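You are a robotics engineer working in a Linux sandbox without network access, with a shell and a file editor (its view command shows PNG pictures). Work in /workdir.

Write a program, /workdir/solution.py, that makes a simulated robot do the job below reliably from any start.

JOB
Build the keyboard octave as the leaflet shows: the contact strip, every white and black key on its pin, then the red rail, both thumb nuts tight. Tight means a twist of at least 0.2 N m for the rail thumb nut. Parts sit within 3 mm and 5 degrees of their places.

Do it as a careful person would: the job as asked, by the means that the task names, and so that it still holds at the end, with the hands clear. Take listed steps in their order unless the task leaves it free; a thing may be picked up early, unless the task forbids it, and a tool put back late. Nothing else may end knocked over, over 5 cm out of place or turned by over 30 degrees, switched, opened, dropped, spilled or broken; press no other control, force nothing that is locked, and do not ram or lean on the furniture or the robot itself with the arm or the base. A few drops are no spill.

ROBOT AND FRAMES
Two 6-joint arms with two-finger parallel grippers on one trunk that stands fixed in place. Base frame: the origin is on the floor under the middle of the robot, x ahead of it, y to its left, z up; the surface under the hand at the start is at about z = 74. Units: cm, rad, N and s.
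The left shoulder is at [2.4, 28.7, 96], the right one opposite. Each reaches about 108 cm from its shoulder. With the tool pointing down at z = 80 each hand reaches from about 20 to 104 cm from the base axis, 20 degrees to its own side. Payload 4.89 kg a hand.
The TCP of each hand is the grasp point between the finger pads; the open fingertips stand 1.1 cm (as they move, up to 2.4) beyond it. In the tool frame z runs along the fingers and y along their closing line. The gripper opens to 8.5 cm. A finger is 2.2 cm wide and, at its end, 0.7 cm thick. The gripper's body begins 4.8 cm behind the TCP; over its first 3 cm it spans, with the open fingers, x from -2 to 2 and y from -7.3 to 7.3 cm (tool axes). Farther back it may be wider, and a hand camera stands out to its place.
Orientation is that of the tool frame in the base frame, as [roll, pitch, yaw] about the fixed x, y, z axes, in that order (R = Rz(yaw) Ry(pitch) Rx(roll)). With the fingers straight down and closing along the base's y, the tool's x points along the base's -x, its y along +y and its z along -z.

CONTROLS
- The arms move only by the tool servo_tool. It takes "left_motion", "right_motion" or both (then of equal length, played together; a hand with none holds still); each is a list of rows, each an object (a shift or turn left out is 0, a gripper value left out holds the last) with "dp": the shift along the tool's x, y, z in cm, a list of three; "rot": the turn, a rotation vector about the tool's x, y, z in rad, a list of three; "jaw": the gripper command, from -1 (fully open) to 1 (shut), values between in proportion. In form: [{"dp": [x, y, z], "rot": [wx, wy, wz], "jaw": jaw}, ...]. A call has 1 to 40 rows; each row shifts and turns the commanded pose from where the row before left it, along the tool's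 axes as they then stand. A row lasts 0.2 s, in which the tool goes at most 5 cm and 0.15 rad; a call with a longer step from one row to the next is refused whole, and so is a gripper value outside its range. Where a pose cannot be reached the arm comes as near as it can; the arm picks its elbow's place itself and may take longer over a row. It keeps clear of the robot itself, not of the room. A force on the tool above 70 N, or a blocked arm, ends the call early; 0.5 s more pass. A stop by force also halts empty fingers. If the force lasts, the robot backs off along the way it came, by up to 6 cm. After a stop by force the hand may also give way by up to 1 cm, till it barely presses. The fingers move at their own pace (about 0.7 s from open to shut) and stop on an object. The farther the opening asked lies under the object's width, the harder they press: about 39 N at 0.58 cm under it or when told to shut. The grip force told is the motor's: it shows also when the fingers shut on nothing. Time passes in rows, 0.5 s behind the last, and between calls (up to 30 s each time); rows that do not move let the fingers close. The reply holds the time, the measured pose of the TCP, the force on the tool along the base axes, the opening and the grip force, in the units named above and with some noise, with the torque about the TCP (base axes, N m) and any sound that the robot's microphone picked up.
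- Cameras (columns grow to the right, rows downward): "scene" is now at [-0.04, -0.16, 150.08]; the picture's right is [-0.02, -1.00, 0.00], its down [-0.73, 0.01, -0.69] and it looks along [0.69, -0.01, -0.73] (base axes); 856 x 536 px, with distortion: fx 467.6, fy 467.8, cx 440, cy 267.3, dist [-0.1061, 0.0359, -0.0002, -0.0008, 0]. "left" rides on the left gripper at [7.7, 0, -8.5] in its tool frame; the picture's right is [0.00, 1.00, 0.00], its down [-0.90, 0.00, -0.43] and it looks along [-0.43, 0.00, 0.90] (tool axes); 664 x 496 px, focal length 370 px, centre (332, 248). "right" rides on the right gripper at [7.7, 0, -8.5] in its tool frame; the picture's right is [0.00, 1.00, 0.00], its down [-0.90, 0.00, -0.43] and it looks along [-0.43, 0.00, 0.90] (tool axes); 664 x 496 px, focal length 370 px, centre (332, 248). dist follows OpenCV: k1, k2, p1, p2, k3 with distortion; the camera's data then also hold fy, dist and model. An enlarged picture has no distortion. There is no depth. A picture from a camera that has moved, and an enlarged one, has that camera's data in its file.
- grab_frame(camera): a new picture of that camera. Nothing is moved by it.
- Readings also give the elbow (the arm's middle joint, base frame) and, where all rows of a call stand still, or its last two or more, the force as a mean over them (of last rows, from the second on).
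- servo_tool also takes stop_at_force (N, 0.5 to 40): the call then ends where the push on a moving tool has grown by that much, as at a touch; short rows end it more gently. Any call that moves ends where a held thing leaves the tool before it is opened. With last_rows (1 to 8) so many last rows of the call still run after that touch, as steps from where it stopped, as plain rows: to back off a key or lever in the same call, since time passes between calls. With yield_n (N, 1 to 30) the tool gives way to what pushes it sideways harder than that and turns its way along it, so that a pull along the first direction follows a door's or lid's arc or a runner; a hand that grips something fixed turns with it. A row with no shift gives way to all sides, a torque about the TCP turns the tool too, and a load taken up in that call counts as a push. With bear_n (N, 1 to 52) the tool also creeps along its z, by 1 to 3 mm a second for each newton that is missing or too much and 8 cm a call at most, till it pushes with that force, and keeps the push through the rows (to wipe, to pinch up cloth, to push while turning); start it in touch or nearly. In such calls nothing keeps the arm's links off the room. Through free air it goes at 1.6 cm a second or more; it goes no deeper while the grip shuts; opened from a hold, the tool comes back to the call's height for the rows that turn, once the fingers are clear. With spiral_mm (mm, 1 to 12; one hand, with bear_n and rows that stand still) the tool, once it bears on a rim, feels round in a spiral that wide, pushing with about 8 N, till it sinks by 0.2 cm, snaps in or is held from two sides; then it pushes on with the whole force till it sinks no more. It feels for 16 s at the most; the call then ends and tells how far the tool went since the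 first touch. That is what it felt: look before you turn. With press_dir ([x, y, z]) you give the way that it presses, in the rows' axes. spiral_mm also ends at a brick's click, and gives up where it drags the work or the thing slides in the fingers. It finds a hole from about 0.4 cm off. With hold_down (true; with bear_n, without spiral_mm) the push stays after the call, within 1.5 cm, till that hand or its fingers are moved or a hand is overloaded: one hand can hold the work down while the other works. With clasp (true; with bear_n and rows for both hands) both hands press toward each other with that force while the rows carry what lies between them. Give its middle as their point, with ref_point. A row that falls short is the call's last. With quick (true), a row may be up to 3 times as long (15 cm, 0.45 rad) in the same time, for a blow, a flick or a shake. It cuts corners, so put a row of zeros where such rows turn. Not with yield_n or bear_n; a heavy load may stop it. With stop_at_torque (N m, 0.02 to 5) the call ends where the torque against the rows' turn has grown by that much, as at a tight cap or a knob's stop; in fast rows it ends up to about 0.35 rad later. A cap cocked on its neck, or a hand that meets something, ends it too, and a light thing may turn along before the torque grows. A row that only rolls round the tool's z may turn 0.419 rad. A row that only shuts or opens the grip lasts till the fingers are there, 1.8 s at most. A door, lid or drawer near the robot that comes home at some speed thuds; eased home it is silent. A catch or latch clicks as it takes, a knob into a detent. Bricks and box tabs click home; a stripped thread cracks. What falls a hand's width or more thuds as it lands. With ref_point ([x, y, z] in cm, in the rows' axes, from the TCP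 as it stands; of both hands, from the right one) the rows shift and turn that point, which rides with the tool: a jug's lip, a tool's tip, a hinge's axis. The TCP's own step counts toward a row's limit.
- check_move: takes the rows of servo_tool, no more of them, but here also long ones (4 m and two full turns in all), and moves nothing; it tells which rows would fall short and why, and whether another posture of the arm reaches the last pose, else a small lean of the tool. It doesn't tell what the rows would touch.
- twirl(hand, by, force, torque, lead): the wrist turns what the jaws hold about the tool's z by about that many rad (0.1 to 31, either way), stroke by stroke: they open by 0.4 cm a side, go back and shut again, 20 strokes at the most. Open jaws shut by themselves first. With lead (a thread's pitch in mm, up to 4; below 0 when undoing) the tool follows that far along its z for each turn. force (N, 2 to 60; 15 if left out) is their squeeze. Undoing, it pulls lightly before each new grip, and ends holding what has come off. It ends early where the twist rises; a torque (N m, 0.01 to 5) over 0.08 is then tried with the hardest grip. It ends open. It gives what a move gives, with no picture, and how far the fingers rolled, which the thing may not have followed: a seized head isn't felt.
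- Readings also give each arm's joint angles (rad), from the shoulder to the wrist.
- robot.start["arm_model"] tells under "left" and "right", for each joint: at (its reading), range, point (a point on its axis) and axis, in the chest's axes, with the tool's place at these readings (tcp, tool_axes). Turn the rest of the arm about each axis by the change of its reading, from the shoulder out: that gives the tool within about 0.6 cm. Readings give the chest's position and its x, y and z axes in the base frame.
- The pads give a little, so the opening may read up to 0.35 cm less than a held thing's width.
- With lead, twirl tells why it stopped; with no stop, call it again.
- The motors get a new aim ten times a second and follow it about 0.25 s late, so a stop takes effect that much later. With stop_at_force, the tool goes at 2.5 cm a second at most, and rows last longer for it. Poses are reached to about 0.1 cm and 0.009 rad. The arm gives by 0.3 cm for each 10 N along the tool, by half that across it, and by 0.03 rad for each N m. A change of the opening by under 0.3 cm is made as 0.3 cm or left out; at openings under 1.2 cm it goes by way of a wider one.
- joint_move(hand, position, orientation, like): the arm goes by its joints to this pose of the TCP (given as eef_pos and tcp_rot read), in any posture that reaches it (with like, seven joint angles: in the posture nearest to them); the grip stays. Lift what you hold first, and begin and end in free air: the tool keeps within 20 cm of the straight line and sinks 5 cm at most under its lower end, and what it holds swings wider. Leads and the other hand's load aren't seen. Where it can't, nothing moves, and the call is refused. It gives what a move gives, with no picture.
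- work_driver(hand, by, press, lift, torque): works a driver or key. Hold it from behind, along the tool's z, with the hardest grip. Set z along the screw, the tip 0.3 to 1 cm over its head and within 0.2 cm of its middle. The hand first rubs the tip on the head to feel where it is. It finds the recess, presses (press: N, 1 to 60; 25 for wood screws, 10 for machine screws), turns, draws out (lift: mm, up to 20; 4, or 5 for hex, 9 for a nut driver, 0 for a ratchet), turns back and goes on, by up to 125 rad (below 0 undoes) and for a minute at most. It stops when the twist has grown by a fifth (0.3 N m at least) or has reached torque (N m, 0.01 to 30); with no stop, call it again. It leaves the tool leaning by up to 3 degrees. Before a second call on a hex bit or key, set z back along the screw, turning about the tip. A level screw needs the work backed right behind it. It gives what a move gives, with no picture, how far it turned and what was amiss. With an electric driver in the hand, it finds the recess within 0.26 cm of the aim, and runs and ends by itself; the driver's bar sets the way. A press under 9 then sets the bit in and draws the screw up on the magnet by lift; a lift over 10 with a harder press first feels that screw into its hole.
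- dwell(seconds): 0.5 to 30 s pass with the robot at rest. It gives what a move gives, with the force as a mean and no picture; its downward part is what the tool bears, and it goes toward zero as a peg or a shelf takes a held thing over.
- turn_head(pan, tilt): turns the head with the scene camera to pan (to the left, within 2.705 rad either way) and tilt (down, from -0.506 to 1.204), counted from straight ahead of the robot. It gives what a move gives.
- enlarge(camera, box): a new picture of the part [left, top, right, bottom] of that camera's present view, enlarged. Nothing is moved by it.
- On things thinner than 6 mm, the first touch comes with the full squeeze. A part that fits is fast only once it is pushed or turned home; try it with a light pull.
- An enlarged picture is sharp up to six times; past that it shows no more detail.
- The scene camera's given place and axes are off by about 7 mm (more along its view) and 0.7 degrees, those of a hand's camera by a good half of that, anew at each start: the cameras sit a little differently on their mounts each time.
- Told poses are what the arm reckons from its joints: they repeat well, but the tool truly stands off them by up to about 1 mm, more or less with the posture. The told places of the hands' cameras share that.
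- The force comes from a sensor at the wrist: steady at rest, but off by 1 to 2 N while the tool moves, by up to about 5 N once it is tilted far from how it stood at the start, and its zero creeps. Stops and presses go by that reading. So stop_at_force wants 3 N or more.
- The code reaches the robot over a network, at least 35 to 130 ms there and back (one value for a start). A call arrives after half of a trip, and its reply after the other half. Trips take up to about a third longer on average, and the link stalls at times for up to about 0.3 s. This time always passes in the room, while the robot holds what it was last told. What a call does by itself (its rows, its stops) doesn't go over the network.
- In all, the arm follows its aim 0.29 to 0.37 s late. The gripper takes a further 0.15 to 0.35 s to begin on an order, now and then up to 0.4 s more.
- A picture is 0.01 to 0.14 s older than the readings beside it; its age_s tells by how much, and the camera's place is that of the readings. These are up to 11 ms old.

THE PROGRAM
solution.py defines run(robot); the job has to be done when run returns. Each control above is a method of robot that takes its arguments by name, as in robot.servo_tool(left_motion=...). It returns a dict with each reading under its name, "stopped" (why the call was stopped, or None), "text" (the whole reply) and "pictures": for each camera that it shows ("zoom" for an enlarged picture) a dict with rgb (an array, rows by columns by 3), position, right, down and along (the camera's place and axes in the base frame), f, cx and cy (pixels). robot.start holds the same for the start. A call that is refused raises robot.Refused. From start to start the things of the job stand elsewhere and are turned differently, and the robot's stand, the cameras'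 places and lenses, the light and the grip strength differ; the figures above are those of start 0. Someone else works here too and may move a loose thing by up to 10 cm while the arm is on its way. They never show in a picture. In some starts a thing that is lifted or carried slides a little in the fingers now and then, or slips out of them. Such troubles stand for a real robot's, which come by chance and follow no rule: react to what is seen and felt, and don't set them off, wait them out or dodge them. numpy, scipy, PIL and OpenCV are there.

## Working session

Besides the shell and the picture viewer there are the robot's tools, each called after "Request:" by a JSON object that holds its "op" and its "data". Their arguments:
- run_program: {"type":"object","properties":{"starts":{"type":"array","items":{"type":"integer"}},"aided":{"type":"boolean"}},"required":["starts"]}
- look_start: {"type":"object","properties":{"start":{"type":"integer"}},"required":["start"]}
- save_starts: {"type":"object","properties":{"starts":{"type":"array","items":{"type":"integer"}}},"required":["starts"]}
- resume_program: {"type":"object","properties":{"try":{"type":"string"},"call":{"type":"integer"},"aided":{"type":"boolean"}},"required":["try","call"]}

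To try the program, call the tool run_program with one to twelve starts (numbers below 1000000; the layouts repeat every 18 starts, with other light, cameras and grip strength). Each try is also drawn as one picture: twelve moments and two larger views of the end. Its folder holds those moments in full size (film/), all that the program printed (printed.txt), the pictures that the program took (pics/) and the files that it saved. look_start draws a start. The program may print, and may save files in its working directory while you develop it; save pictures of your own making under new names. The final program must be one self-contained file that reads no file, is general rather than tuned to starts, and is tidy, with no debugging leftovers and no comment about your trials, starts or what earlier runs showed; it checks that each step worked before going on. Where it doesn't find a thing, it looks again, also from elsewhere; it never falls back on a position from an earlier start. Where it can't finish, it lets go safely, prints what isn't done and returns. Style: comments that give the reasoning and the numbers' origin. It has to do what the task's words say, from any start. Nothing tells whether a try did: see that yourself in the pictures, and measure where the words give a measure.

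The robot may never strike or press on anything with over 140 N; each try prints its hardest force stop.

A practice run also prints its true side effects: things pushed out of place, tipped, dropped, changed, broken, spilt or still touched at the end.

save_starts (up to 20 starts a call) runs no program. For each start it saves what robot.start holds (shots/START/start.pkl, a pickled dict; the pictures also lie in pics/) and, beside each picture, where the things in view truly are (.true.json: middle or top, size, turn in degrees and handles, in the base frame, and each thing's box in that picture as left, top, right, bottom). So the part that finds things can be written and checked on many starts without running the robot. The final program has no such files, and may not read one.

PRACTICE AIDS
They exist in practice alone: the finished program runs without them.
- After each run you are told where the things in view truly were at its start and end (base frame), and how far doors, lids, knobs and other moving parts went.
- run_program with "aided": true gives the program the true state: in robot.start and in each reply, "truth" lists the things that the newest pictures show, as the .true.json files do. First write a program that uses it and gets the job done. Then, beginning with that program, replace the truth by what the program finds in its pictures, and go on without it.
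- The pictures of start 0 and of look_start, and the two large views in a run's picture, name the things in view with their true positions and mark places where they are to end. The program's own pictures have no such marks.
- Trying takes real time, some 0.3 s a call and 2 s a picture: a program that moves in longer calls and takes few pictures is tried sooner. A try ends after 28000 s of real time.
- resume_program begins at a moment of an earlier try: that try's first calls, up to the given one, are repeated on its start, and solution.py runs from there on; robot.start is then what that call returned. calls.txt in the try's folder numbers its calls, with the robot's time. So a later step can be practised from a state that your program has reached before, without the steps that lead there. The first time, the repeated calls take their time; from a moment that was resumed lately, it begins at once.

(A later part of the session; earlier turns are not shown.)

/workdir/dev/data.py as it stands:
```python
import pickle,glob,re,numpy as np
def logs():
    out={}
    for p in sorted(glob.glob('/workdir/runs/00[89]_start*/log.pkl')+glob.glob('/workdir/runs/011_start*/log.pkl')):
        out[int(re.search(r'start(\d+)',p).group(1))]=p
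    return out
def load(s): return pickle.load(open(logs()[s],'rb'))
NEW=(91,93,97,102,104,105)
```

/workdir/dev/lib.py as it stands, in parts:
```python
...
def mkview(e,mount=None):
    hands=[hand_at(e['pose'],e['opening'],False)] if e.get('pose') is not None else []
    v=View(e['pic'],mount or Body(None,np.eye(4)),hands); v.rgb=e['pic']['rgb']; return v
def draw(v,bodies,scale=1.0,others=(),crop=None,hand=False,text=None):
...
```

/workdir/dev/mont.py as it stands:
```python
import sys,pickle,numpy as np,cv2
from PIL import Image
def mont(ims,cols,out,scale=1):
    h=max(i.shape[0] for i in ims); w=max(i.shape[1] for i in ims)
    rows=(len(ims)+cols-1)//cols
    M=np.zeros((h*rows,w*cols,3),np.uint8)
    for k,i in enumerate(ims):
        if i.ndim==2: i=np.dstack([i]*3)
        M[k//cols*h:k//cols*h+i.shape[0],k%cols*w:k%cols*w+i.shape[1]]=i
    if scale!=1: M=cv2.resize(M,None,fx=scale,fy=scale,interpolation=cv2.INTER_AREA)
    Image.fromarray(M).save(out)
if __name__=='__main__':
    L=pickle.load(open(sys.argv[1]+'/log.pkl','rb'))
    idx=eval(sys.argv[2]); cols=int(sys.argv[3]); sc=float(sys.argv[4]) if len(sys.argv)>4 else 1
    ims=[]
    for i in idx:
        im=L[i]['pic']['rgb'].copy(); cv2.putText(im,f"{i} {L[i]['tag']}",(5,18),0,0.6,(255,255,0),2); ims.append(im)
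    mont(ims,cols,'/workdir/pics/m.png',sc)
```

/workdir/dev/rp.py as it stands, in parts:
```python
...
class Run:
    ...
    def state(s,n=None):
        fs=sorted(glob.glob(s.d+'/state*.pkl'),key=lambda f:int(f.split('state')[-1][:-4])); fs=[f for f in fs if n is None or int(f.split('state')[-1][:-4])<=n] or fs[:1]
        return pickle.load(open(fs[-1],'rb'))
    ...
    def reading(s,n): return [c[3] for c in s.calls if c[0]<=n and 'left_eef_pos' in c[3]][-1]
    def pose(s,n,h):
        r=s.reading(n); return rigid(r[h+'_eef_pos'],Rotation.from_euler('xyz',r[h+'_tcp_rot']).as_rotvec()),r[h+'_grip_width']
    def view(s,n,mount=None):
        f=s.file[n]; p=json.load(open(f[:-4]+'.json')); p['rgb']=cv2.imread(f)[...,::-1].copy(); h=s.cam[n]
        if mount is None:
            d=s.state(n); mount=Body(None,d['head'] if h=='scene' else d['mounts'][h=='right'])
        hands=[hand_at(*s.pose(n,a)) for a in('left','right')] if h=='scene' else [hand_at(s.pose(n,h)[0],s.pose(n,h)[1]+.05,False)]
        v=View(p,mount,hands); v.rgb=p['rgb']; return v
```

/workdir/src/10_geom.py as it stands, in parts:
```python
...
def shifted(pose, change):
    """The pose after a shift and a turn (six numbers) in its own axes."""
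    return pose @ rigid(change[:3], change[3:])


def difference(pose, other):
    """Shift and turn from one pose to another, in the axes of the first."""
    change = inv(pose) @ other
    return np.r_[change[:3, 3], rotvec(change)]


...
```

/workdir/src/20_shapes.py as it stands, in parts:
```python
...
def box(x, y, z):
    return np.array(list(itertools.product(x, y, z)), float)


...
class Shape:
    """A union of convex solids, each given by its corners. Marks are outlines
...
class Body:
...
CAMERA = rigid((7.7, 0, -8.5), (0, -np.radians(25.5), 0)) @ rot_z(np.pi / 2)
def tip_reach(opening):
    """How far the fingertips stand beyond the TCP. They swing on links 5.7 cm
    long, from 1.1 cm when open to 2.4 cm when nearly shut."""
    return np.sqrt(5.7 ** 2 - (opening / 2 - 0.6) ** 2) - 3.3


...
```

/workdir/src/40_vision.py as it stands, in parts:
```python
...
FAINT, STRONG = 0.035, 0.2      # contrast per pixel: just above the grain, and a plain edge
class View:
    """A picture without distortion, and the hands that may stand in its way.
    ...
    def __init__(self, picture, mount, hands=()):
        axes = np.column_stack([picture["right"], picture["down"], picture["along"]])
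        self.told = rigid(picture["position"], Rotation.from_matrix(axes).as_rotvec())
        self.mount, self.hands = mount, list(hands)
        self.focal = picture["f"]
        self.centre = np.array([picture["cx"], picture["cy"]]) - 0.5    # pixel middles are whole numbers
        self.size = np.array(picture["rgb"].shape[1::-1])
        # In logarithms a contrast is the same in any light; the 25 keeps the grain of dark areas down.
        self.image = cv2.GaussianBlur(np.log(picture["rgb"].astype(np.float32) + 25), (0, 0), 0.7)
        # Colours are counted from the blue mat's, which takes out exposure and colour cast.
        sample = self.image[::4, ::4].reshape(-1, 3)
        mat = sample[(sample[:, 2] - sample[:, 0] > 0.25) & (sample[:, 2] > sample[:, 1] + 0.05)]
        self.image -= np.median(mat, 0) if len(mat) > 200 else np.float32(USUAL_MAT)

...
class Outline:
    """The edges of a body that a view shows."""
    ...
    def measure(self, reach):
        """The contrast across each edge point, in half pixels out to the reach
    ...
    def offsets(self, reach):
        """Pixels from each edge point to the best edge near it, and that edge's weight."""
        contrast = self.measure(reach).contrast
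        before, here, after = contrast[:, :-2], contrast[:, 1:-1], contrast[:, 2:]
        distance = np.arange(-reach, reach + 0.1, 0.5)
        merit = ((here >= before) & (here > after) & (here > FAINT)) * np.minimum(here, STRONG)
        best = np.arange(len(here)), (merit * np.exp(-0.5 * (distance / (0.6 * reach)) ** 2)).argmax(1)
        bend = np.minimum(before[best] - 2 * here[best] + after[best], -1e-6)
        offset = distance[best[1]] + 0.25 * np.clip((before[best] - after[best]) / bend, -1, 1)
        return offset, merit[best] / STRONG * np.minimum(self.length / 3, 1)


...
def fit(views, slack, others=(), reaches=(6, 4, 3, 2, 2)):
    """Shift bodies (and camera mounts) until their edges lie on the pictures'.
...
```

```bash
cd /workdir; cat dev/t_id.py; sed -n '20,400p' runs/014_start5/trace.txt | grep -v "state saved" | sed 's/: the force on the tool changed.*tool got//' | cut -c1-170 | head -150
```

```text
exec(open('/workdir/dev/lib.py').read())
exec(open('/workdir/dev/idn.py').read())
cal=pickle.load(open('/workdir/dev/cal.pkl','rb'))
FAM={'white':WHITES,'black':BLACKS,'strip':STRIPS,'nut':NUTS,'hinge':RAILS}
NM={RIGHT_NOTCHED:'right',TWICE_NOTCHED:'twice',LEFT_NOTCHED:'left',BLACK_KEY:'loose',STRIP:'contact',NUT:'rail',RAIL:'red'}
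def desc(p):
    return '%s h%.0f r%.0f p%.0f m%.0f'%(NM[p.shape],np.degrees(heading(p.pose)),np.degrees(np.arctan2(p.pose[2,1],p.pose[2,2])),np.degrees(np.arcsin(p.pose[2,0])),p.merit)
ims=[]
for s in eval(sys.argv[1]):
    L=load(s); ch=Body(CHASSIS,cal[s,'right'][1]); B=Bench(ch,Body(MAT,rigid(chassis_true(L)+[-2,0,-.6])))
    I=[i for i,e in enumerate(L) if e['tag'].startswith('pair')]
    for i in I[::2]:
        e=L[i]; views=[mkview(L[j],Body(None,cal[s,e['hand']][0])) for j in (i,i+1)]
        t=min([t for t in e['truth'] if t['name']==e['t']['name']],key=lambda t:norm(np.subtract(t['centre'],e['t']['centre'])))
        fam=[f for k,f in FAM.items() if k in t['name']][0]; c=np.array(t['centre']); t0=time.time()
        G=identify(views,fam,fam.shapes,rigid([*c[:2],76]),[B.board,ch])
        if G is None: print(s,i,'NONE'); continue
        best=G[0]
        def same(a,b): return a.shape is b.shape and (abs(difference(a.pose,b.pose)[3:]).max()<.25 or fam in(NUTS,))
        rival=[g for g in G if not same(g,best)]
        err=best.middle-c; dy=np.degrees(wrap(heading(best.pose)-np.radians(t['yaw']+90)))
        bad=NM[best.shape]!=t['name'].split()[0] or abs(err).max()>.4 or (t['tilt']<20 and (abs(dy)>2 or best.pose[2,2]<.95)) or rival[0].merit>.88*best.merit or t['tilt']>20 or best.backed<.8
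        if bad: print(s,i,t['name'][:5],'t',t['tilt'],'|',desc(best),'b%.2f'%best.backed,err.round(2),'dy%.0f'%dy,'ax',(best.axis[:3,3]-c).round(1),'|',desc(rival[0]) if rival else '')
        if bad: ims+=[draw(v,[best],1.,[ch,B.board],crop=130,text=f'{s} {i}') for v in views]
print(time.time()-t0)
if ims: mont(ims[:30],6,'/workdir/pics/m.png')
[90 175]  missing [0, 0, 0, 0, 0] mat [83.95  8.99 75.1 ]
[90 175] take contact strip0 [89.95 34.4  76.44] h90 r0 p0 l x0.0 z-0.05 lean0.00 fl0 sl0.00 pl0.60 w2.00
[94 192]   took: refit [ 0.03 -0.1  -0.   -0.    0.13  0.08] open 2.01 off [-0.08  0.01  0.03  0.31  0.1   0.14] true contact stri [90.0, 34.5, 76.6] yaw-90.0 tilt0
[95 194] insert contact strip [1.69 0.   0.  ]
[97 200]   load [ 0.25 -0.12 -0.    0.09 -0.13 -0.03] ev [967.61   0.97] in chassis [ 1.61 -0.24  3.55] ch [85.91  9.  ] open 2.01
[99 202]   load [ 0.26 -0.1  -0.01  0.16 -0.09 -0.03] ev [1019.74    1.  ] in chassis [ 1.73 -0.04  1.98] ch [85.99  8.92] open 2.01
[101 206]   load [ 0.25 -0.12 -0.02  0.23 -0.14  0.01] ev [1014.11    0.98] in chassis [ 1.68 -0.09  0.32] ch [86.    8.92] open 2.01
[105 213]    stopped stopped in row 11 (left hand) [87.81, 9.14, 79.1] [0.5, 0.8, -0.3]
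[106 214]   pressed True height 0.47
[106 214] take white key2 [79.4  26.27 76.04] h-15 r0 p-0 l x1.0 z1.05 lean0.00 fl0 sl0.00 pl0.60 w1.65
[110 223]   took: refit [ 0.01 -0.01  0.01 -0.   -0.15 -0.19] open 1.67 off [-0.   -0.02  0.03 -0.21  0.38 -0.18] true left notched [79.4, 26.2, 76.0] yaw-105.0 tilt0
[111 224] insert white key E [-0.07  2.35  1.  ]
[113 226]   load [ 0.01 -0.16  0.01 -0.07 -0.09 -0.07] ev [334.02   0.77] in chassis [-0.04  2.14  4.88] ch [86.    8.92] open 1.67
[115 228]   load [-0.03 -0.11  0.24 -0.16  1.1  -0.2 ] ev [540.41   0.97] in chassis [-0.09  2.41  3.48] ch [86.05  8.88] open 1.67
[117 233]   load [-0.03 -0.12  0.24 -0.19  1.1  -0.11] ev [518.83   0.95] in chassis [-0.04  2.34  1.24] ch [86.03  8.88] open 1.67
[121 240]    stopped stopped in row 12 (left hand) [86.89, 11.11, 80.97] [-0.1, 1.3, 0.2]
[122 241]   pressed True height 0.00
[122 241] take white key1 [69.9  -2.96 76.04] h73 r0 p-0 l x1.0 z1.05 lean0.00 fl0 sl0.00 pl0.60 w1.10
[126 249]   took: refit [-0.07 -0.19  0.   -0.01 -0.05 -0.27] open 1.09 off [ 0.02 -0.15  0.08 -0.1   0.05 -0.1 ] true twice notche [70.2, -3.1, 76.0] yaw-17.0 tilt1
[127 250] insert white key A [-0.07 -4.7   1.  ]
[129 254]   load [ 0.04 -0.14  0.    0.04  0.01 -0.24] ev [272.23   0.75] in chassis [-0.01 -4.82  4.84] ch [86.03  8.88] open 1.09
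[131 255]   load [ 0.04 -0.12  0.28  0.08  1.39 -0.09] ev [502.47   0.94] in chassis [-0.07 -4.75  3.56] ch [86.06  8.88] open 1.09
[133 261]   load [ 0.03 -0.12  0.28  0.07  1.45 -0.13] ev [504.26   0.94] in chassis [-0.04 -4.75  1.26] ch [86.06  8.89] open 1.09
[137 267]    stopped stopped in row 12 (left hand) [86.85, 4.32, 81.01] [0.7, 0.2, -0.6]
[138 268]   pressed True height -0.01
[138 268] take white key2 [65.78  7.98 75.95] h177 r0 p-7 l x1.0 z1.05 lean0.00 fl0 sl0.00 pl0.60 w1.65
[142 279]   took: refit [ 0.04 -0.04  0.01 -0.01 -0.06 -0.16] open 1.67 off [ 0.07  0.04  0.02 -0.09  0.06 -0.2 ] true left notched [65.7, 8.0, 75.8] yaw87.0 tilt7
[143 280] insert white key B [-0.07 -7.05  1.  ]
[145 288]   load [ 0.02 -0.14  0.    0.    0.04  0.04] ev [451.82   0.94] in chassis [-0.07 -7.19  4.75] ch [86.06  8.89] open 1.67
[147 289]   load [-0.02 -0.14  0.15 -0.03  0.99 -0.02] ev [529.31   0.98] in chassis [-0.09 -7.09  3.42] ch [86.05  8.88] open 1.67
[149 294]   load [ 0.01 -0.13  0.15 -0.11  0.97  0.01] ev [538.01   0.95] in chassis [-0.05 -7.04  1.41] ch [86.04  8.86] open 1.67
[153 300]    stopped stopped in row 13 (left hand) [86.9, 1.66, 80.99] [-0.7, 0.8, -1.3]
[154 302]   pressed True height -0.02
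[154 302] take white key1 [ 76.89 -13.49  76.05] h-2 r0 p-0 l x1.0 z1.05 lean0.00 fl0 sl0.00 pl0.60 w1.10
[158 308]   took: refit [ 0.11 -0.16  0.01 -0.   -0.09  0.09] open 1.12 off [ 0.02  0.04 -0.02 -0.04 -0.03 -0.16] true twice notche [77.0, -13.6, 76.0] yaw-92.0 tilt1
[159 310] insert white key G [-0.07 -2.35  1.  ]
[161 312]   load [ 0.02 -0.14  0.01  0.04 -0.05 -0.24] ev [410.28   0.96] in chassis [ 0.03 -2.51  4.81] ch [86.04  8.86] open 1.09
[163 314]   load [-0.02 -0.13  0.22  0.08  1.12 -0.26] ev [493.81   0.94] in chassis [-0.1  -2.34  3.47] ch [86.04  8.88] open 1.09
[165 318]   load [-0.01 -0.13  0.21  0.1   1.21 -0.27] ev [521.96   0.94] in chassis [-0.06 -2.37  1.56] ch [86.03  8.88] open 1.09
[169 325]    stopped stopped in row 13 (left hand) [86.88, 6.71, 81.0] [0.2, 0.7, -0.4]
[170 326]   pressed True height -0.01
[170 326] take white key0 [ 76.9  -18.97  76.05] h2 r0 p-0 l x1.0 z1.20 lean0.15 fl0 sl0.00 pl0.60 w1.65
[174 334]   took: refit [ 0.09 -0.14  0.01 -0.01 -0.16 -0.2 ] open 1.67 off [-0.02 -0.01 -0.09  0.14  0.04  0.38] true right notche [77.0, -19.1, 76.0] yaw-89.0 tilt1
[175 335] insert white key F [-0.07  0.    1.  ]
[177 338]   load [-0.   -0.16 -0.   -0.03  0.05 -0.08] ev [329.68   0.96] in chassis [-0.18 -0.11  4.93] ch [86.03  8.88] open 1.67
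[179 340]   load [ 0.02 -0.13  0.01 -0.02  0.05  0.01] ev [447.64   0.97] in chassis [-0.09  0.01  3.27] ch [86.05  8.86] open 1.67
[181 343]   load [ 0.02 -0.12  0.01 -0.1   0.17 -0.03] ev [491.99   0.96] in chassis [-0.02  0.01  1.94] ch [86.06  8.89] open 1.67
[185 351]    stopped stopped in row 13 (left hand) [86.5, 9.27, 81.11] [0.0, -0.2, -0.1]
[186 352]   pressed True height -0.03
[186 352] take white key1 [77.   36.89 76.04] h-2 r0 p0 l x1.0 z1.05 lean0.00 fl0 sl0.00 pl0.60 w1.10
[190 359]   took: refit [-0.01  0.    0.01 -0.   -0.07 -0.21] open 1.09 off [-0.01 -0.07  0.06  0.32  0.47 -0.01] true twice notche [77.0, 36.8, 76.0] yaw-92.0 tilt0
[191 360] insert white key D [-0.07  4.7   1.  ]
[193 364]   load [ 0.04 -0.12  0.    0.04  0.05 -0.33] ev [348.94   0.92] in chassis [-0.08  4.59  4.68] ch [86.06  8.89] open 1.09
[195 366]   load [-0.01 -0.11  0.25  0.09  0.54 -0.26] ev [512.76   0.95] in chassis [-0.06  4.68  3.59] ch [86.04  8.89] open 1.09
[197 370]   load [-0.03 -0.16  0.25  0.1   0.51 -0.2 ] ev [535.07   0.96] in chassis [-0.16  4.7   1.56] ch [86.05  8.87] open 1.09
[201 377]    stopped stopped in row 12 (left hand) [87.02, 13.73, 80.99] [-0.1, -0.2, 0.9]
[202 378]   pressed True height -0.01
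[202 378] take white key0 [77.02 42.4  76.04] h3 r0 p-0 l x1.0 z1.05 lean0.00 fl0 sl0.00 pl0.60 w1.65
[206 386]   took: refit [ 0.02  0.02  0.01  0.   -0.14 -0.27] open 1.67 off [-0.   -0.11  0.   -0.2  -0.09 -0.28] true right notche [77.0, 42.3, 76.0] yaw-87.0 tilt0
[207 387] insert white key C [-0.07  7.05  1.  ]
[209 391]   load [-0.03 -0.1   0.01  0.07 -0.1  -0.22] ev [382.89   0.95] in chassis [-0.07  6.91  4.9 ] ch [86.05  8.87] open 1.67
[211 392]   load [-0.06 -0.14  0.16  0.11  1.14 -0.21] ev [533.43   0.97] in chassis [-0.12  6.97  3.45] ch [86.05  8.9 ] open 1.67
[213 397]   load [-0.04 -0.13  0.16  0.08  1.15 -0.1 ] ev [519.73   0.95] in chassis [-0.02  7.11  1.36] ch [86.04  8.88] open 1.67
[217 404]    stopped stopped in row 13 (left hand) [86.98, 16.3, 80.98] [-1.0, 0.5, 0.1]
[218 405]   pressed True height -0.04
[218 405] take black key0 [ 93.4  -18.13  76.6 ] h125 r0 p-0 r x-0.1 z2.31 lean0.15 fl0 sl0.12 pl0.60 w0.94
[223 418]   took: refit [-0.01 -0.06 -0.   -0.11  0.09 -0.68] open 1.09 off [-0.01  0.02 -0.02 -0.04  0.52  0.24] true loose black  [93.5, -18.2, 76.6] yaw34.0 tilt1
[224 419] insert black key A sharp [ 2.37 -5.88  1.  ]
[226 424]   load [-0.12  0.01 -0.    0.38  0.04 -0.38] ev [223.16   0.69] in chassis [ 2.18 -5.89  4.84] ch [86.04  8.88] open 1.09
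[228 426]   load [-0.13  0.03 -0.    1.11  0.09 -0.46] ev [260.67   0.88] in chassis [ 2.38 -5.83  3.29] ch [85.93  9.04] open 1.09
[229 429]    stopped stopped in row 10 (right hand) [87.88, 3.17, 83.23] [1.2, 0.3, 1.3]
[230 429]   load [-0.12  0.07 -0.    1.27  0.13 -0.28] ev [243.86   0.86] in chassis [ 2.33 -5.91  2.76] ch [85.93  9.07] open 1.09
[233 431]   load [-0.15  0.11 -0.    1.87  0.18 -0.35] ev [253.01   0.88] in chassis [ 2.47 -5.89  3.24] ch [85.93  9.07] open 1.09
[234 433]    stopped stopped in row 10 (right hand) [88.08, 3.32, 83.24] [0.8, 0.5, 0.9]
[235 433]   load [-0.14  0.14  0.    2.43  0.19  0.4 ] ev [260.93   0.97] in chassis [ 2.51 -5.76  2.77] ch [85.94  9.07] open 1.09
[238 435]   load [-0.14  0.2   0.    3.17  0.24  0.54] ev [289.03   0.95] in chassis [ 2.2  -5.89  3.26] ch [85.94  9.07] open 1.09
[239 438]    stopped stopped in row 10 (right hand) [87.76, 3.23, 83.22] [1.4, 0.5, -0.2]
[240 438]   load [-0.15  0.23  0.    3.23  0.29  0.53] ev [297.26   0.97] in chassis [ 2.2  -5.83  2.75] ch [85.95  9.04] open 1.05
[243 440]   load [-0.17  0.17 -0.    3.28  0.33  0.54] ev [329.33   0.98] in chassis [ 2.33 -5.84  3.27] ch [85.95  9.04] open 1.05
[244 443]    stopped stopped in row 10 (right hand) [87.99, 3.4, 83.22] [1.0, 0.6, 1.4]
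[245 443]   load [-0.16  0.18 -0.01  3.02  0.38  0.44] ev [257.47   0.99] in chassis [ 2.44 -5.74  2.75] ch [85.92  9.04] open 1.05
[248 445]   load [-0.17  0.2  -0.    3.46  0.41  0.6 ] ev [353.7   1. ] in chassis [ 2.31 -5.91  3.27] ch [85.92  9.04] open 1.05
[249 448]    stopped stopped in row 11 (right hand) [87.89, 3.15, 83.22] [1.0, 0.1, 1.1]
[250 448]   load [-0.18  0.19 -0.01  3.44  0.47  0.53] ev [319.21   0.98] in chassis [ 2.35 -5.98  2.75] ch [85.92  9.04] open 1.05
[253 450]   load [-0.19  0.19 -0.01  3.21  0.5   0.58] ev [331.2   1. ] in chassis [ 2.61 -5.89  3.27] ch [85.92  9.04] open 1.05
[254 452]    stopped stopped in row 10 (right hand) [88.33, 3.24, 83.15] [1.4, 0.9, 0.0]
[255 452]   load [-0.17  0.19 -0.01  2.61  0.49  0.56] ev [290.61   0.98] in chassis [ 2.8  -5.85  2.68] ch [85.91  9.03] open 1.05
[258 455]   load [-0.17  0.15 -0.01  1.7   0.49  0.54] ev [292.6    0.97] in chassis [ 2.08 -5.87  3.3 ] ch [85.91  9.03] open 1.05
[259 457]    stopped stopped in row 10 (right hand) [87.64, 3.11, 83.22] [1.0, 0.4, 0.7]
[260 457]   load [-0.16  0.14 -0.01  1.3   0.56  0.49] ev [297.4    0.98] in chassis [ 2.09 -5.95  2.75] ch [85.92  9.06] open 1.05
[261 458]   ! insert the black key A sharp does not go onto its pins
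[261 458] recover
[264 462] put_down right
[266 464]   load [-0.14  0.12 -0.01  1.25  0.61  0.27] ev [286.31   0.96] in chassis [ -7.96 -16.13   2.39] ch [85.92  9.06] open 1.05
[267 468]    stopped stopped in row 18 (right hand) [77.58, -7.07, 79.85] [1.6, 0.7, 0.9]
[269 471] survey black key
[273 474] inspect black key [77.96 -7.04] -> [('black key0 [77.98 -7.04 76.55] h0 r0 p0', 'true loose black  [78.0, -7.1, 76.5] yaw-90.0 tilt0')]
[273 474]  missing [0, 0, 0, 0, 0] mat [83.95  8.99 75.1 ]
[273 474] take black key0 [77.98 -7.04 76.55] h0 r0 p0 l x-0.0 z2.15 lean0.00 fl0 sl0.00 pl0.60 w0.94
[278 488]   took: refit [ 0.2  -0.17 -0.   -0.04  0.07 -0.15] open 1.09 off [-0.   -0.07  0.01  0.28 -0.07 -0.11] true loose black  [78.0, -7.3, 76.6] yaw-90.0 tilt4
[279 489] insert black key G sharp [ 2.37 -3.53  1.  ]
[281 492]   load [-0.37 -0.08  0.46 -0.13  2.32 -0.45] ev [191.14   0.84] in chassis [ 1.99 -3.59  5.28] ch [85.92  9.06] open 1.09
[283 493]   load [-0.4  -0.13  0.45  0.53  2.34 -0.02] ev [226.29   0.83] in chassis [ 2.35 -3.59  3.38] ch [86.08  8.88] open 1.09
[284 495]    stopped stopped in row 6 (left hand) [88.65, 5.42, 83.18] [-0.1, -0.2, 0.0]
[285 495]   load [-0.24 -0.07  0.25  1.18  1.84  0.06] ev [284.35   0.91] in chassis [ 2.54 -3.6   3.09] ch [86.06  8.88] open 1.09
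[288 497]   load [-0.2  -0.06  0.25  1.69  1.85  0.02] ev [303.1    0.99] in chassis [ 2.62 -3.49  3.29] ch [86.06  8.88] open 1.09
[289 500]    stopped stopped in row 7 (left hand) [88.58, 5.54, 83.15] [0.0, 0.9, -0.2]
[290 500]   load [-0.23 -0.08  0.25  1.81  1.88 -0.07] ev [255.46   0.86] in chassis [ 2.42 -3.54  3.06] ch [86.07  8.88] open 1.09
[293 502]   load [-0.25 -0.09  0.24  1.9   1.92 -0.1 ] ev [250.53   0.84] in chassis [ 2.24 -3.46  3.4 ] ch [86.07  8.88] open 1.09
[294 504]    stopped stopped in row 8 (left hand) [88.4, 5.5, 83.14] [0.0, 0.7, -0.1]
[295 504]   load [-0.23 -0.06  0.24  2.21  1.93 -0.13] ev [265.4    0.86] in chassis [ 2.26 -3.6   3.04] ch [86.05  8.88] open 1.09
[298 506]   load [-0.22 -0.04  0.24  2.35  1.88 -0.1 ] ev [283.63   0.85] in chassis [ 2.39 -3.37  3.29] ch [86.05  8.88] open 1.09
[299 508]    stopped stopped in row 8 (left hand) [88.47, 5.69, 83.19] [0.1, -0.2, -0.1]
[300 508]   load [-0.22 -0.05  0.24  2.29  1.89 -0.21] ev [270.2    0.83] in chassis [ 2.36 -3.42  3.09] ch [86.07  8.9 ] open 1.09
[303 511]   load [-0.22  0.01  0.24  3.4   1.91 -0.27] ev [393.8    0.92] in chassis [ 2.32 -3.58  3.31] ch [86.07  8.9 ] open 1.09
[304 513]    stopped stopped in row 7 (left hand) [88.49, 5.57, 83.15] [-0.3, 0.9, 0.4]
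[305 513]   load [-0.22  0.01  0.24  3.52  1.95 -0.21] ev [397.87   0.94] in chassis [ 2.38 -3.58  3.05] ch [86.04  8.89] open 1.09
[308 515]   load [-0.22 -0.03  0.23  3.57  1.97 -0.2 ] ev [396.42   0.95] in chassis [ 2.67 -3.61  3.28] ch [86.04  8.89] open 1.09
[309 517]    stopped stopped in row 8 (left hand) [88.81, 5.64, 83.14] [0.2, 0.3, 0.7]
[310 517]   load [-0.25 -0.03  0.23  3.06  1.99 -0.28] ev [357.62   0.96] in chassis [ 2.64 -3.48  3.03] ch [86.07  8.87] open 1.09
[313 519]   load [-0.22 -0.05  0.23  2.89  1.97 -0.33] ev [382.33   0.99] in chassis [ 2.12 -3.48  3.26] ch [86.07  8.87] open 1.09
[314 522]    stopped stopped in row 8 (left hand) [88.2, 5.57, 83.12] [0.4, 0.4, 0.8]
[315 522]   load [-0.2  -0.01  0.23  2.94  1.99 -0.34] ev [383.01   0.94] in chassis [ 2.08 -3.57  3.01] ch [86.06  8.9 ] open 1.09
[316 523]   ! insert the black key G sharp does not go onto its pins
[316 523] recover
[319 526] put_down left
[321 528]   load [-0.22 -0.02  0.23  2.76  1.98 -0.19] ev [311.99   0.89] in chassis [ -8.09 -15.91   2.27] ch [86.06  8.9 ] open 1.09
[322 532]    stopped stopped in row 18 (left hand) [77.92, -6.72, 79.77] [0.6, 0.9, -0.3]
[324 535] survey black key
[329 545] inspect black key [77.86 -6.94] -> [('black key0 [77.82 -6.79 76.55] h0 r0 p-0', 'true loose black  [77.9, -6.9, 76.5] yaw-90.0 tilt0')]
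[329 545]  missing [0, 0, 0, 0, 0] mat [83.95  8.99 75.1 ]
[329 545] take black key0 [77.82 -6.79 76.55] h0 r0 p-0 l x-0.0 z2.15 lean0.00 fl0 sl0.00 pl0.60 w0.94
[334 558]   took: refit [ 0.21 -0.17 -0.   -0.01  0.08 -0.19] open 1.09 off [ 0.04 -0.02  0.03  0.19 -0.13 -0.07] true loose black  [77.9, -6.9, 76.6] yaw-90.0 tilt4
[335 560] insert black key G sharp [ 2.37 -3.53  1.  ]
[337 562]   load [-0.18 -0.08  0.21 -0.11  0.9  -0.55] ev [179.92   0.8 ] in chassis [ 2.27 -3.68  5.03] ch [86.06  8.9 ] open 1.09
[339 564]   load [-0.15 -0.15  0.21  0.29  0.91  0.21] ev [264.37   0.88] in chassis [ 2.36 -3.63  3.26] ch [86.05  8.88] open 1.09
[340 566]    stopped stopped in row 9 (left hand) [88.57, 5.52, 83.01] [-0.3, 0.4, 0.2]
[341 566]   load [-0.15 -0.16  0.21  0.51  0.9   0.18] ev [282.03   0.94] in chassis [ 2.43 -3.54  2.87] ch [86.06  8.88] open 1.09
[344 568]   load [-0.15 -0.08  0.21  1.16  0.92  0.03] ev [296.6    0.98] in chassis [ 2.51 -3.49  3.4 ] ch [86.06  8.88] open 1.09
[345 571]    stopped stopped in row 10 (left hand) [88.6, 5.57, 83.02] [0.0, 0.5, 0.2]
[346 571]   load [-0.12 -0.07  0.21  1.53  0.93 -0.01] ev [292.51   0.98] in chassis [ 2.49 -3.46  2.87] ch [86.06  8.88] open 1.09
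[349 573]   load [-0.13 -0.05  0.2   1.93  1.   -0.09] ev [260.68   0.89] in chassis [ 2.19 -3.47  3.27] ch [86.06  8.88] open 1.09
[350 576]    stopped stopped in row 9 (left hand) [88.38, 5.56, 83.02] [-0.2, 0.3, 0.5]
[351 576]   load [-0.14 -0.06  0.2   1.82  1.01 -0.01] ev [265.74   0.86] in chassis [ 2.27 -3.52  2.87] ch [86.05  8.88] open 1.09
[354 578]   load [-0.17 -0.08  0.2   1.82  1.01  0.  ] ev [311.52   0.99] in chassis [ 2.34 -3.45  3.43] ch [86.05  8.88] open 1.09
[355 580]    stopped stopped in row 10 (left hand) [88.44, 5.65, 83.02] [1.0, 0.4, -0.7]
[356 580]   load [-0.11 -0.08  0.2   2.04  1.   -0.06] ev [283.35   0.84] in chassis [ 2.36 -3.42  2.87] ch [86.05  8.88] open 1.09
[359 582]   load [-0.15 -0.05  0.2   2.07  1.02  0.01] ev [264.95   0.79] in chassis [ 2.39 -3.65  3.38] ch [86.05  8.88] open 1.09
[360 585]    stopped stopped in row 10 (left hand) [88.47, 5.55, 83.03] [0.4, -0.2, 0.7]
[361 585]   load [-0.15 -0.06  0.2   1.9   1.02 -0.  ] ev [308.11   0.9 ] in chassis [ 2.31 -3.56  2.88] ch [86.07  8.91] open 1.09
```

```bash
cd /workdir; cat > dev/tmp.py <<'E'
exec(open('/workdir/dev/lib.py').read())
R=Run('014_start5'); print(sorted(R.file)[:16])
ims=[]
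for n in (6,8,115,228):
    n=min(R.file,key=lambda k:abs(k-n)); v=R.view(n); ims.append(draw(v,[],1.0,hand=True,text=str(n)))
mont(ims,2,'/workdir/pics/m.png')
E
OMP_NUM_THREADS=1 python dev/tmp.py
```

```text
[4, 5, 7, 9, 11, 13, 16, 18, 20, 22, 24, 25, 27, 29, 31, 33]
```

View /workdir/pics/m.png

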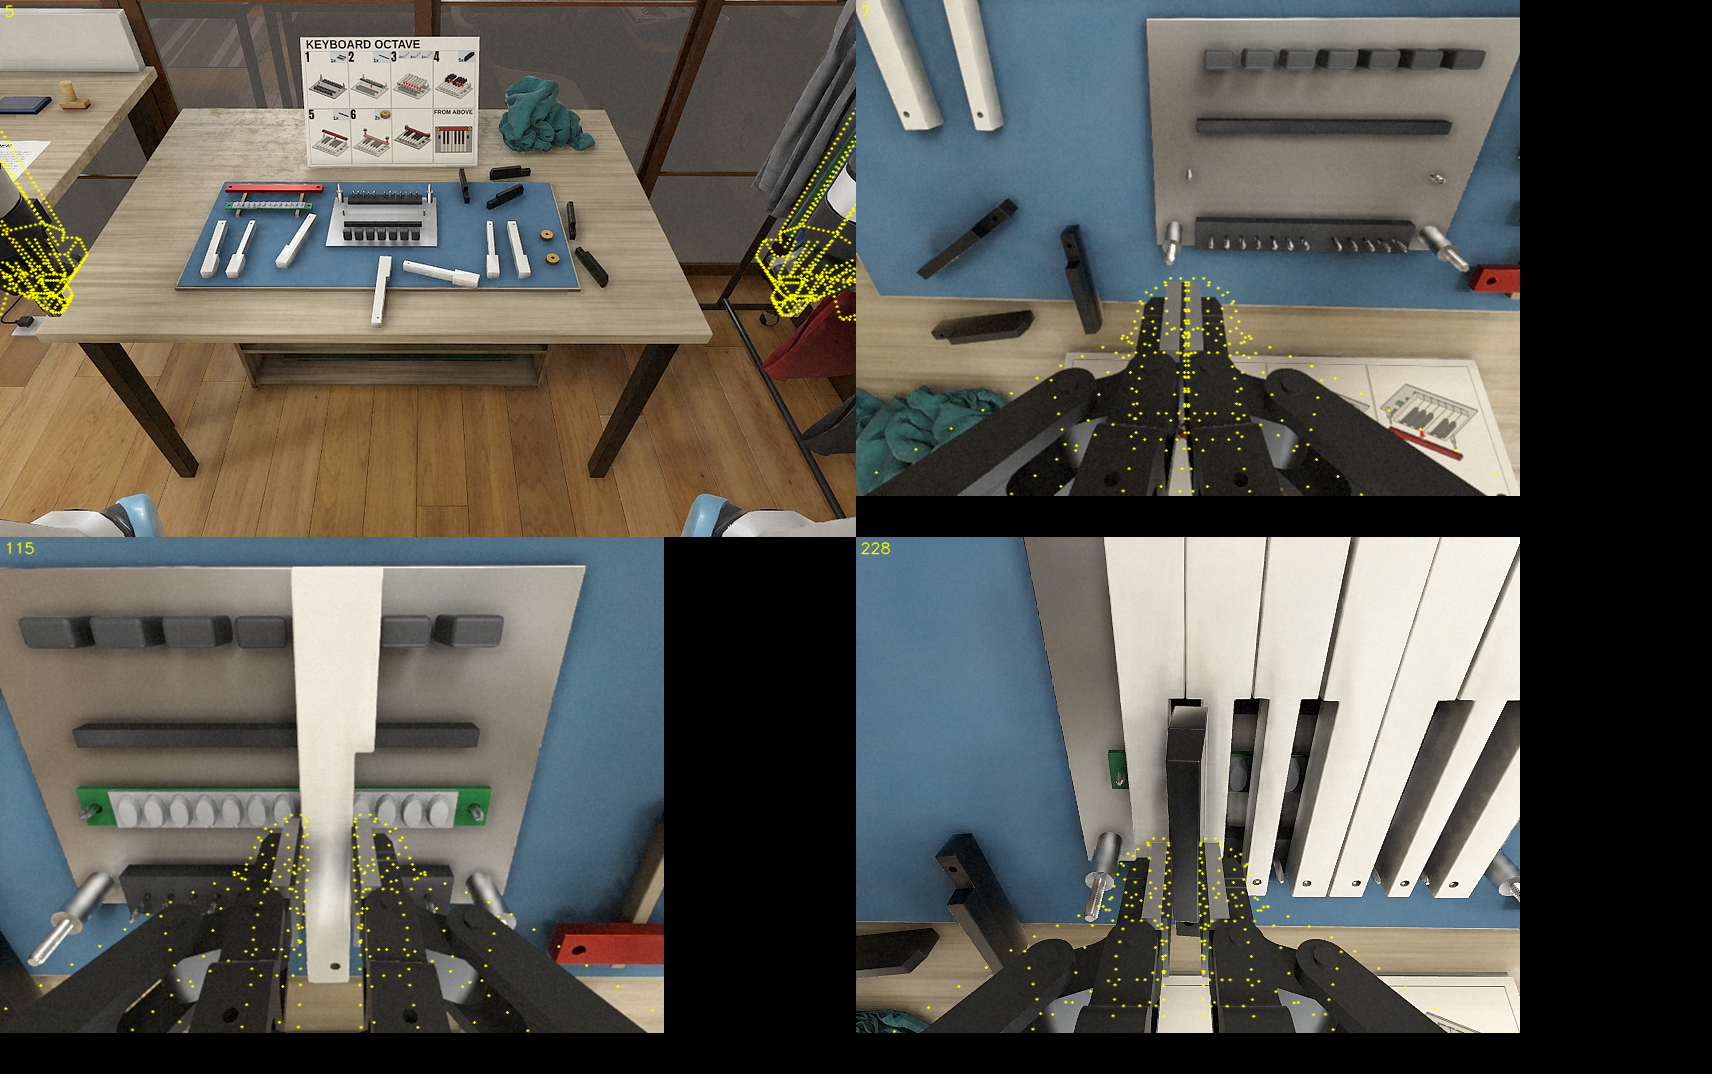

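```bash
cd /workdir; cp -r src src_old; ls runs/012_start*/ | head -20; python - <<'E'
import re
p='/workdir/src/40_vision.py'; s=open(p).read()
s=s.replace('''        # In logarithms a contrast is the same in any light; the 25 keeps the grain of dark areas down.
        self.image = cv2.GaussianBlur(np.log(picture["rgb"].astype(np.float32) + 25), (0, 0), 0.7)
''','''        # In logarithms a contrast is the same in any light; the 25 keeps the grain of dark areas down.
        self.image = np.log(cv2.GaussianBlur(picture["rgb"].astype(np.float32), (0, 0), 0.7) + 25)
''')
s=s.replace('''        contrast = self.measure(reach).contrast
        before, here, after = contrast[:, :-2], contrast[:, 1:-1], contrast[:, 2:]
        distance = np.arange(-reach, reach + 0.1, 0.5)
        merit = ((here >= before) & (here > after) & (here > FAINT)) * np.minimum(here, STRONG)
''','''        contrast, plain = self.measure(reach).contrast[:, 1:-1], np.exp(self.profile)
        # The logarithm would pull a blurred edge toward its dark side, so it is located in plain brightness.
        slope = norm(plain[:, 2:] - plain[:, :-2], axis=2)
        before, here, after = slope[:, :-2], slope[:, 1:-1], slope[:, 2:]
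        distance = np.arange(-reach, reach + 0.1, 0.5)
        merit = ((here >= before) & (here > after) & (contrast > FAINT)) * np.minimum(contrast, STRONG)
''')
open(p,'w').write(s)
E
cat > dev/tmp.py <<'E'
exec(open('/workdir/dev/lib.py').read())
R=Run('014_start5'); R0=Run('014_start0')
ims=[]
for r,n,c in ((R,7,(332,330)),(R0,7,(332,330)),(R,228,(332,215)),(R,228,(332,350)),(R0,272,(332,215)),(R0,272,(332,350))):
    n=min(r.file,key=lambda k:abs(k-n)); v=r.view(n); im=(255*(v.rgb/255.)**.6).astype(np.uint8)[c[1]-70:c[1]+70,c[0]-70:c[0]+70]
    ims.append(cv2.resize(im,None,fx=4,fy=4,interpolation=cv2.INTER_CUBIC))
mont(ims,3,'/workdir/pics/m.png')
E
OMP_NUM_THREADS=1 python dev/tmp.py
```

```text
runs/012_start0/:
calls.pkl
calls.txt
film
film.png
o005_bench.jpg
pics
printed.txt
solution.py
trace.txt

runs/012_start1/:
calls.pkl
calls.txt
film
film.png
o005_bench.jpg
pics
printed.txt
solution.py
```

View /workdir/pics/m.png

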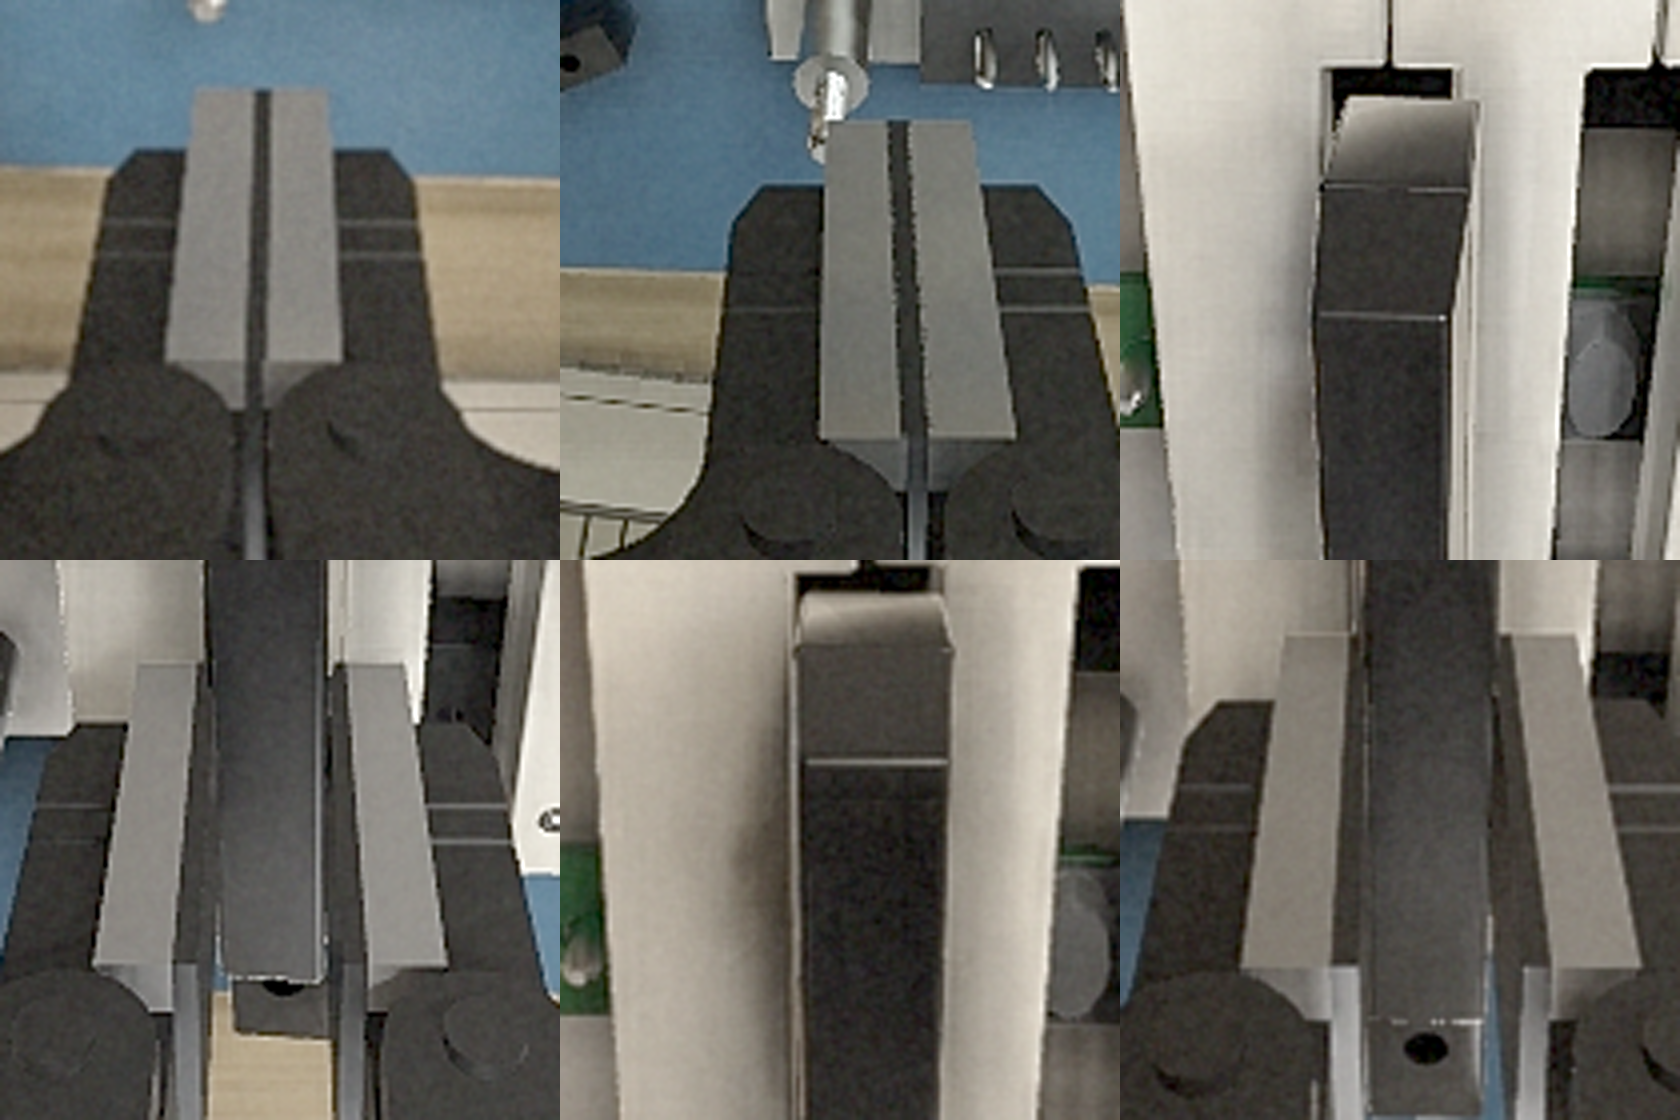

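```bash
cd /workdir; cat > dev/bundle.py <<'E'
# shape parameters from many views; each item = dict(view, pose, sd, others, [extra])
def bundle(make,theta,items,psd=0.3,reaches=(3,2,2,1.5),verbose=True,fixed=()):
    names=[k for k in theta if k not in fixed]; th=dict(theta); t0=np.array([theta[k] for k in names])
    for it in items: it.setdefault('prior',it['pose'].copy())
    for reach in reaches:
        cache={}
        def model(extra):
            if extra not in cache:
                S=make(th,extra); D=[]
                for k in names:
                    S2=make({**th,k:th[k]+2e-3},extra); d,j=KDTree(S2.points).query(S.points)
                    D.append(np.where(d[:,None]<.02,(S2.points[j]-S.points)/2e-3,0))
                cache[extra]=S,np.array(D),KDTree(S.points)
            return cache[extra]
        data=[]
        for it in items:
            S,D,T=model(it.get('extra')); b=Body(S,it['pose']); l=Outline(it['view'],b,it.get('others',()))
            if len(l.points)<5: continue
            off,w=l.offsets(reach); idx=T.query(l.points)[1]
            Jt=np.einsum('knc,nc->nk',D[:,idx],l.by_body[:,:3]); data.append((it,l.by_body,Jt,off,w,difference(it['prior'],it['pose'])))
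            it['body']=b
        dt=np.zeros(len(names)); dps=[np.zeros(6) for _ in data]; cur=np.array([th[k] for k in names])
        for _ in range(6):
            H=np.eye(len(names))/psd**2; g=-(cur-t0)/psd**2; back=[]; res=[]
            for (it,Jp,Jt,off,w,drift),dp in zip(data,dps):
                r=Jp@dp+Jt@dt-off; W=w/(1+(r/(.3*reach))**2); res.append(r[w>.3]); k=np.asarray(it['sd'],float)**-2
                A=inv((Jp.T*W)@Jp+np.diag(k)); B=(Jp.T*W)@Jt; gp=(Jp.T*W)@off-k*drift
                H+=(Jt.T*W)@Jt-B.T@A@B; g+=(Jt.T*W)@off-B.T@A@gp; back.append((A,B,gp))
            dt=np.linalg.solve(H,g); dps=[A@(gp-B@dt) for A,B,gp in back]
        for (it,*_),dp in zip(data,dps): it['pose']=shifted(it['pose'],dp); it['body'].pose=it['pose']
        for k,d in zip(names,dt): th[k]+=d
        sd=np.sqrt(np.diag(inv(H)))
    if verbose: print(len(data),'views; med res %.2f'%np.median(abs(np.concatenate(res))),' '.join('%s=%.3f(%.3f)'%(k,th[k],s) for k,s in zip(names,sd)))
    return th
E
cat > dev/b_pad.py <<'E'
exec(open('/workdir/dev/lib.py').read()); exec(open('/workdir/dev/bundle.py').read())
def make(t,op):
    tip=tip_reach(op)+t['tip']; i=op/2+t['a']; o=i+t['w']
    return Shape([box((t['x']-.01,t['x']),(s*i,s*o),(tip-t['len'],tip)) for s in(-1,1)],spacing=.15)
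cal=pickle.load(open('/workdir/dev/cal.pkl','rb')); print(len(cal))
groups={'open':[],'shut':[],'mid':[]}
for s in logs():
    L=load(s); cnt={}
    for e in L:
        if e.get('pose') is None or (s,e['hand']) not in cal: continue
        op=round(e['opening'],2); g='open' if op>8.3 else 'shut' if op<.1 else 'mid'
        cnt[g,e['hand']]=cnt.get((g,e['hand']),0)+1
        if cnt[g,e['hand']]>2: continue
        v=mkview(e,Body(None,cal[s,e['hand']][0])); v.hands=[]
        groups[g].append(dict(view=v,pose=e['pose'],sd=[.15,.15,.15,.006,.006,.006],extra=op))
for g,items in groups.items():
    if not items: continue
    print(g,len(items),sorted({i['extra'] for i in items}))
    bundle(make,dict(a=.07,w=.52,tip=0,len=3.75,x=1.1),items,reaches=(6,4,3,2,2,1.5))
    D=np.array([difference(i['prior'],i['pose']) for i in items]); print(D.mean(0),D.std(0))
    mont([draw(i['view'],[i['body']],1.5)[380:620] for i in items[::3][:8]],2,'/workdir/pics/m_%s.png'%g)
E
OMP_NUM_THREADS=1 python dev/b_pad.py
```

```text
38
open 76 [8.51, 8.52, 8.53]
76 views; med res 0.11 a=0.068(0.081) w=0.497(0.009) tip=-0.198(0.173) len=3.648(0.068) x=1.198(0.122)
[ 0.     0.009 -0.001  0.    -0.001 -0.   ] [0.073 0.065 0.099 0.001 0.001 0.002]
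```

```bash
cd /workdir; cat > dev/b_pad.py <<'E'
exec(open('/workdir/dev/lib.py').read()); exec(open('/workdir/dev/bundle.py').read())
def make(t,op):
    tip=tip_reach(op)+t['tip']; i=op/2+t['a']; o=i+t['w']
    return Shape([box((t['x']-.01,t['x']),(s*i,s*o),(tip-t['len'],tip)) for s in(-1,1)],spacing=.15)
cal=pickle.load(open('/workdir/dev/cal.pkl','rb'))
items=[]
for s in logs():
    L=load(s); cnt={}
    for e in L:
        if e.get('pose') is None or (s,e['hand']) not in cal or e['hand'] in cnt: continue
        cnt[e['hand']]=1; v=mkview(e,Body(None,cal[s,e['hand']][0])); v.hands=[]
        items.append(dict(view=v,pose=e['pose'],sd=[.15,.15,.15,.006,.006,.006],extra=round(e['opening'],2)))
T0=dict(a=.07,w=.5,tip=-.05,len=3.7,x=1.1)
th=bundle(make,T0,items,reaches=(6,4,3,2,2,1.5),fixed=['x'])
D=np.array([difference(i['prior'],i['pose']) for i in items]); print(D.mean(0),D.std(0))
for name in ('014_start0','014_start1','014_start5'):
    R=Run(name)
    for h in('left','right'):
        # reference: start picture with open fingers
        p=json.load(open(R.d+'/pics/000_%s.json'%h)); p['rgb']=cv2.imread(R.d+'/pics/000_%s.png'%h)[...,::-1].copy()
        m=Body(None,R.state()['mounts'][h=='right']); v=View(p,m); tool=v.told@inv(CAMERA)
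        n0=[n for n in R.file if R.cam[n]==h][0]; rel=inv(R.view(n0).told)@R.pose(n0,h)[0]; tool=v.told@rel
        b=Body(make(th,8.51),tool); fit([v],{b:[.2,.2,.2,.006,.006,.006]},reaches=(8,6,4,3,2,2,1.5)); corr=inv(tool)@b.pose
        print(name,h,'open',difference(tool,b.pose)*[1,1,1,57,57,57])
        G={}
        for n in R.file:
            if R.cam[n]!=h: continue
            P,op=R.pose(n,h); f=R.reading(n)[h+'_finger_force']; G.setdefault((round(op*2)/2,f>15),[]).append(n)
        for k,ns in sorted(G.items()):
            its=[]
            for n in ns[:3]:
                v=R.view(n); v.hands=[]; P,op=R.pose(n,h); its.append(dict(view=v,pose=P@corr,sd=[.003,.1,.003,.0003,.0003,.0003],extra=round(op,2)))
            t=bundle(make,th,its,reaches=(4,3,2,1.5),fixed=['x'],verbose=False)
            print('  ',k,its[0]['extra'],' '.join('%s=%.3f'%kv for kv in t.items()),'dy %.3f'%np.mean([difference(i['prior'],i['pose'])[1] for i in its]))
E
OMP_NUM_THREADS=1 python dev/b_pad.py
```

```text
38 views; med res 0.11 a=0.129(0.016) w=0.505(0.002) tip=-0.152(0.042) len=3.582(0.015)
[-0.001  0.013 -0.001 -0.    -0.001  0.   ] [0.065 0.067 0.073 0.001 0.002 0.002]
014_start0 left open [ 0.019 -0.026 -0.063 -0.022 -0.052  0.026]
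   (0.0, True) 0.0 a=0.078 w=0.480 tip=-0.201 len=3.495 x=1.100 dy -0.029
   (1.0, True) 1.08 a=0.108 w=0.495 tip=-0.196 len=3.524 x=1.100 dy -0.026
   (1.5, True) 1.67 a=0.099 w=0.494 tip=-0.197 len=3.529 x=1.100 dy -0.016
   (2.0, True) 2.0 a=0.097 w=0.494 tip=-0.219 len=3.499 x=1.100 dy 0.045
   (2.5, False) 2.29 a=0.152 w=0.493 tip=-0.217 len=3.510 x=1.100 dy -0.046
   (3.0, False) 3.19 a=0.156 w=0.493 tip=-0.237 len=3.516 x=1.100 dy 0.004
   (3.5, False) 3.41 a=0.140 w=0.492 tip=-0.236 len=3.524 x=1.100 dy -0.003
014_start0 right open [ 0.088  0.037 -0.06  -0.072 -0.072 -0.133]
   (0.0, True) 0.0 a=0.076 w=0.482 tip=-0.175 len=3.481 x=1.100 dy 0.006
   (1.0, True) 1.08 a=0.107 w=0.500 tip=-0.164 len=3.550 x=1.100 dy 0.000
   (1.5, True) 1.67 a=0.096 w=0.497 tip=-0.196 len=3.536 x=1.100 dy -0.025
   (2.0, False) 2.2 a=0.120 w=0.518 tip=-0.211 len=3.544 x=1.100 dy -0.026
   (2.5, False) 2.29 a=0.139 w=0.495 tip=-0.256 len=3.479 x=1.100 dy -0.014
   (3.0, False) 2.88 a=0.148 w=0.498 tip=-0.240 len=3.502 x=1.100 dy 0.017Traceback (most recent call last):
  File "/workdir/dev/b_pad.py", line 17, in <module>
    R=Run(name)
  File "<string>", line 6, in __init__
FileNotFoundError: [Errno 2] No such file or directory: '/workdir/runs/014_start1/calls.pkl'
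```

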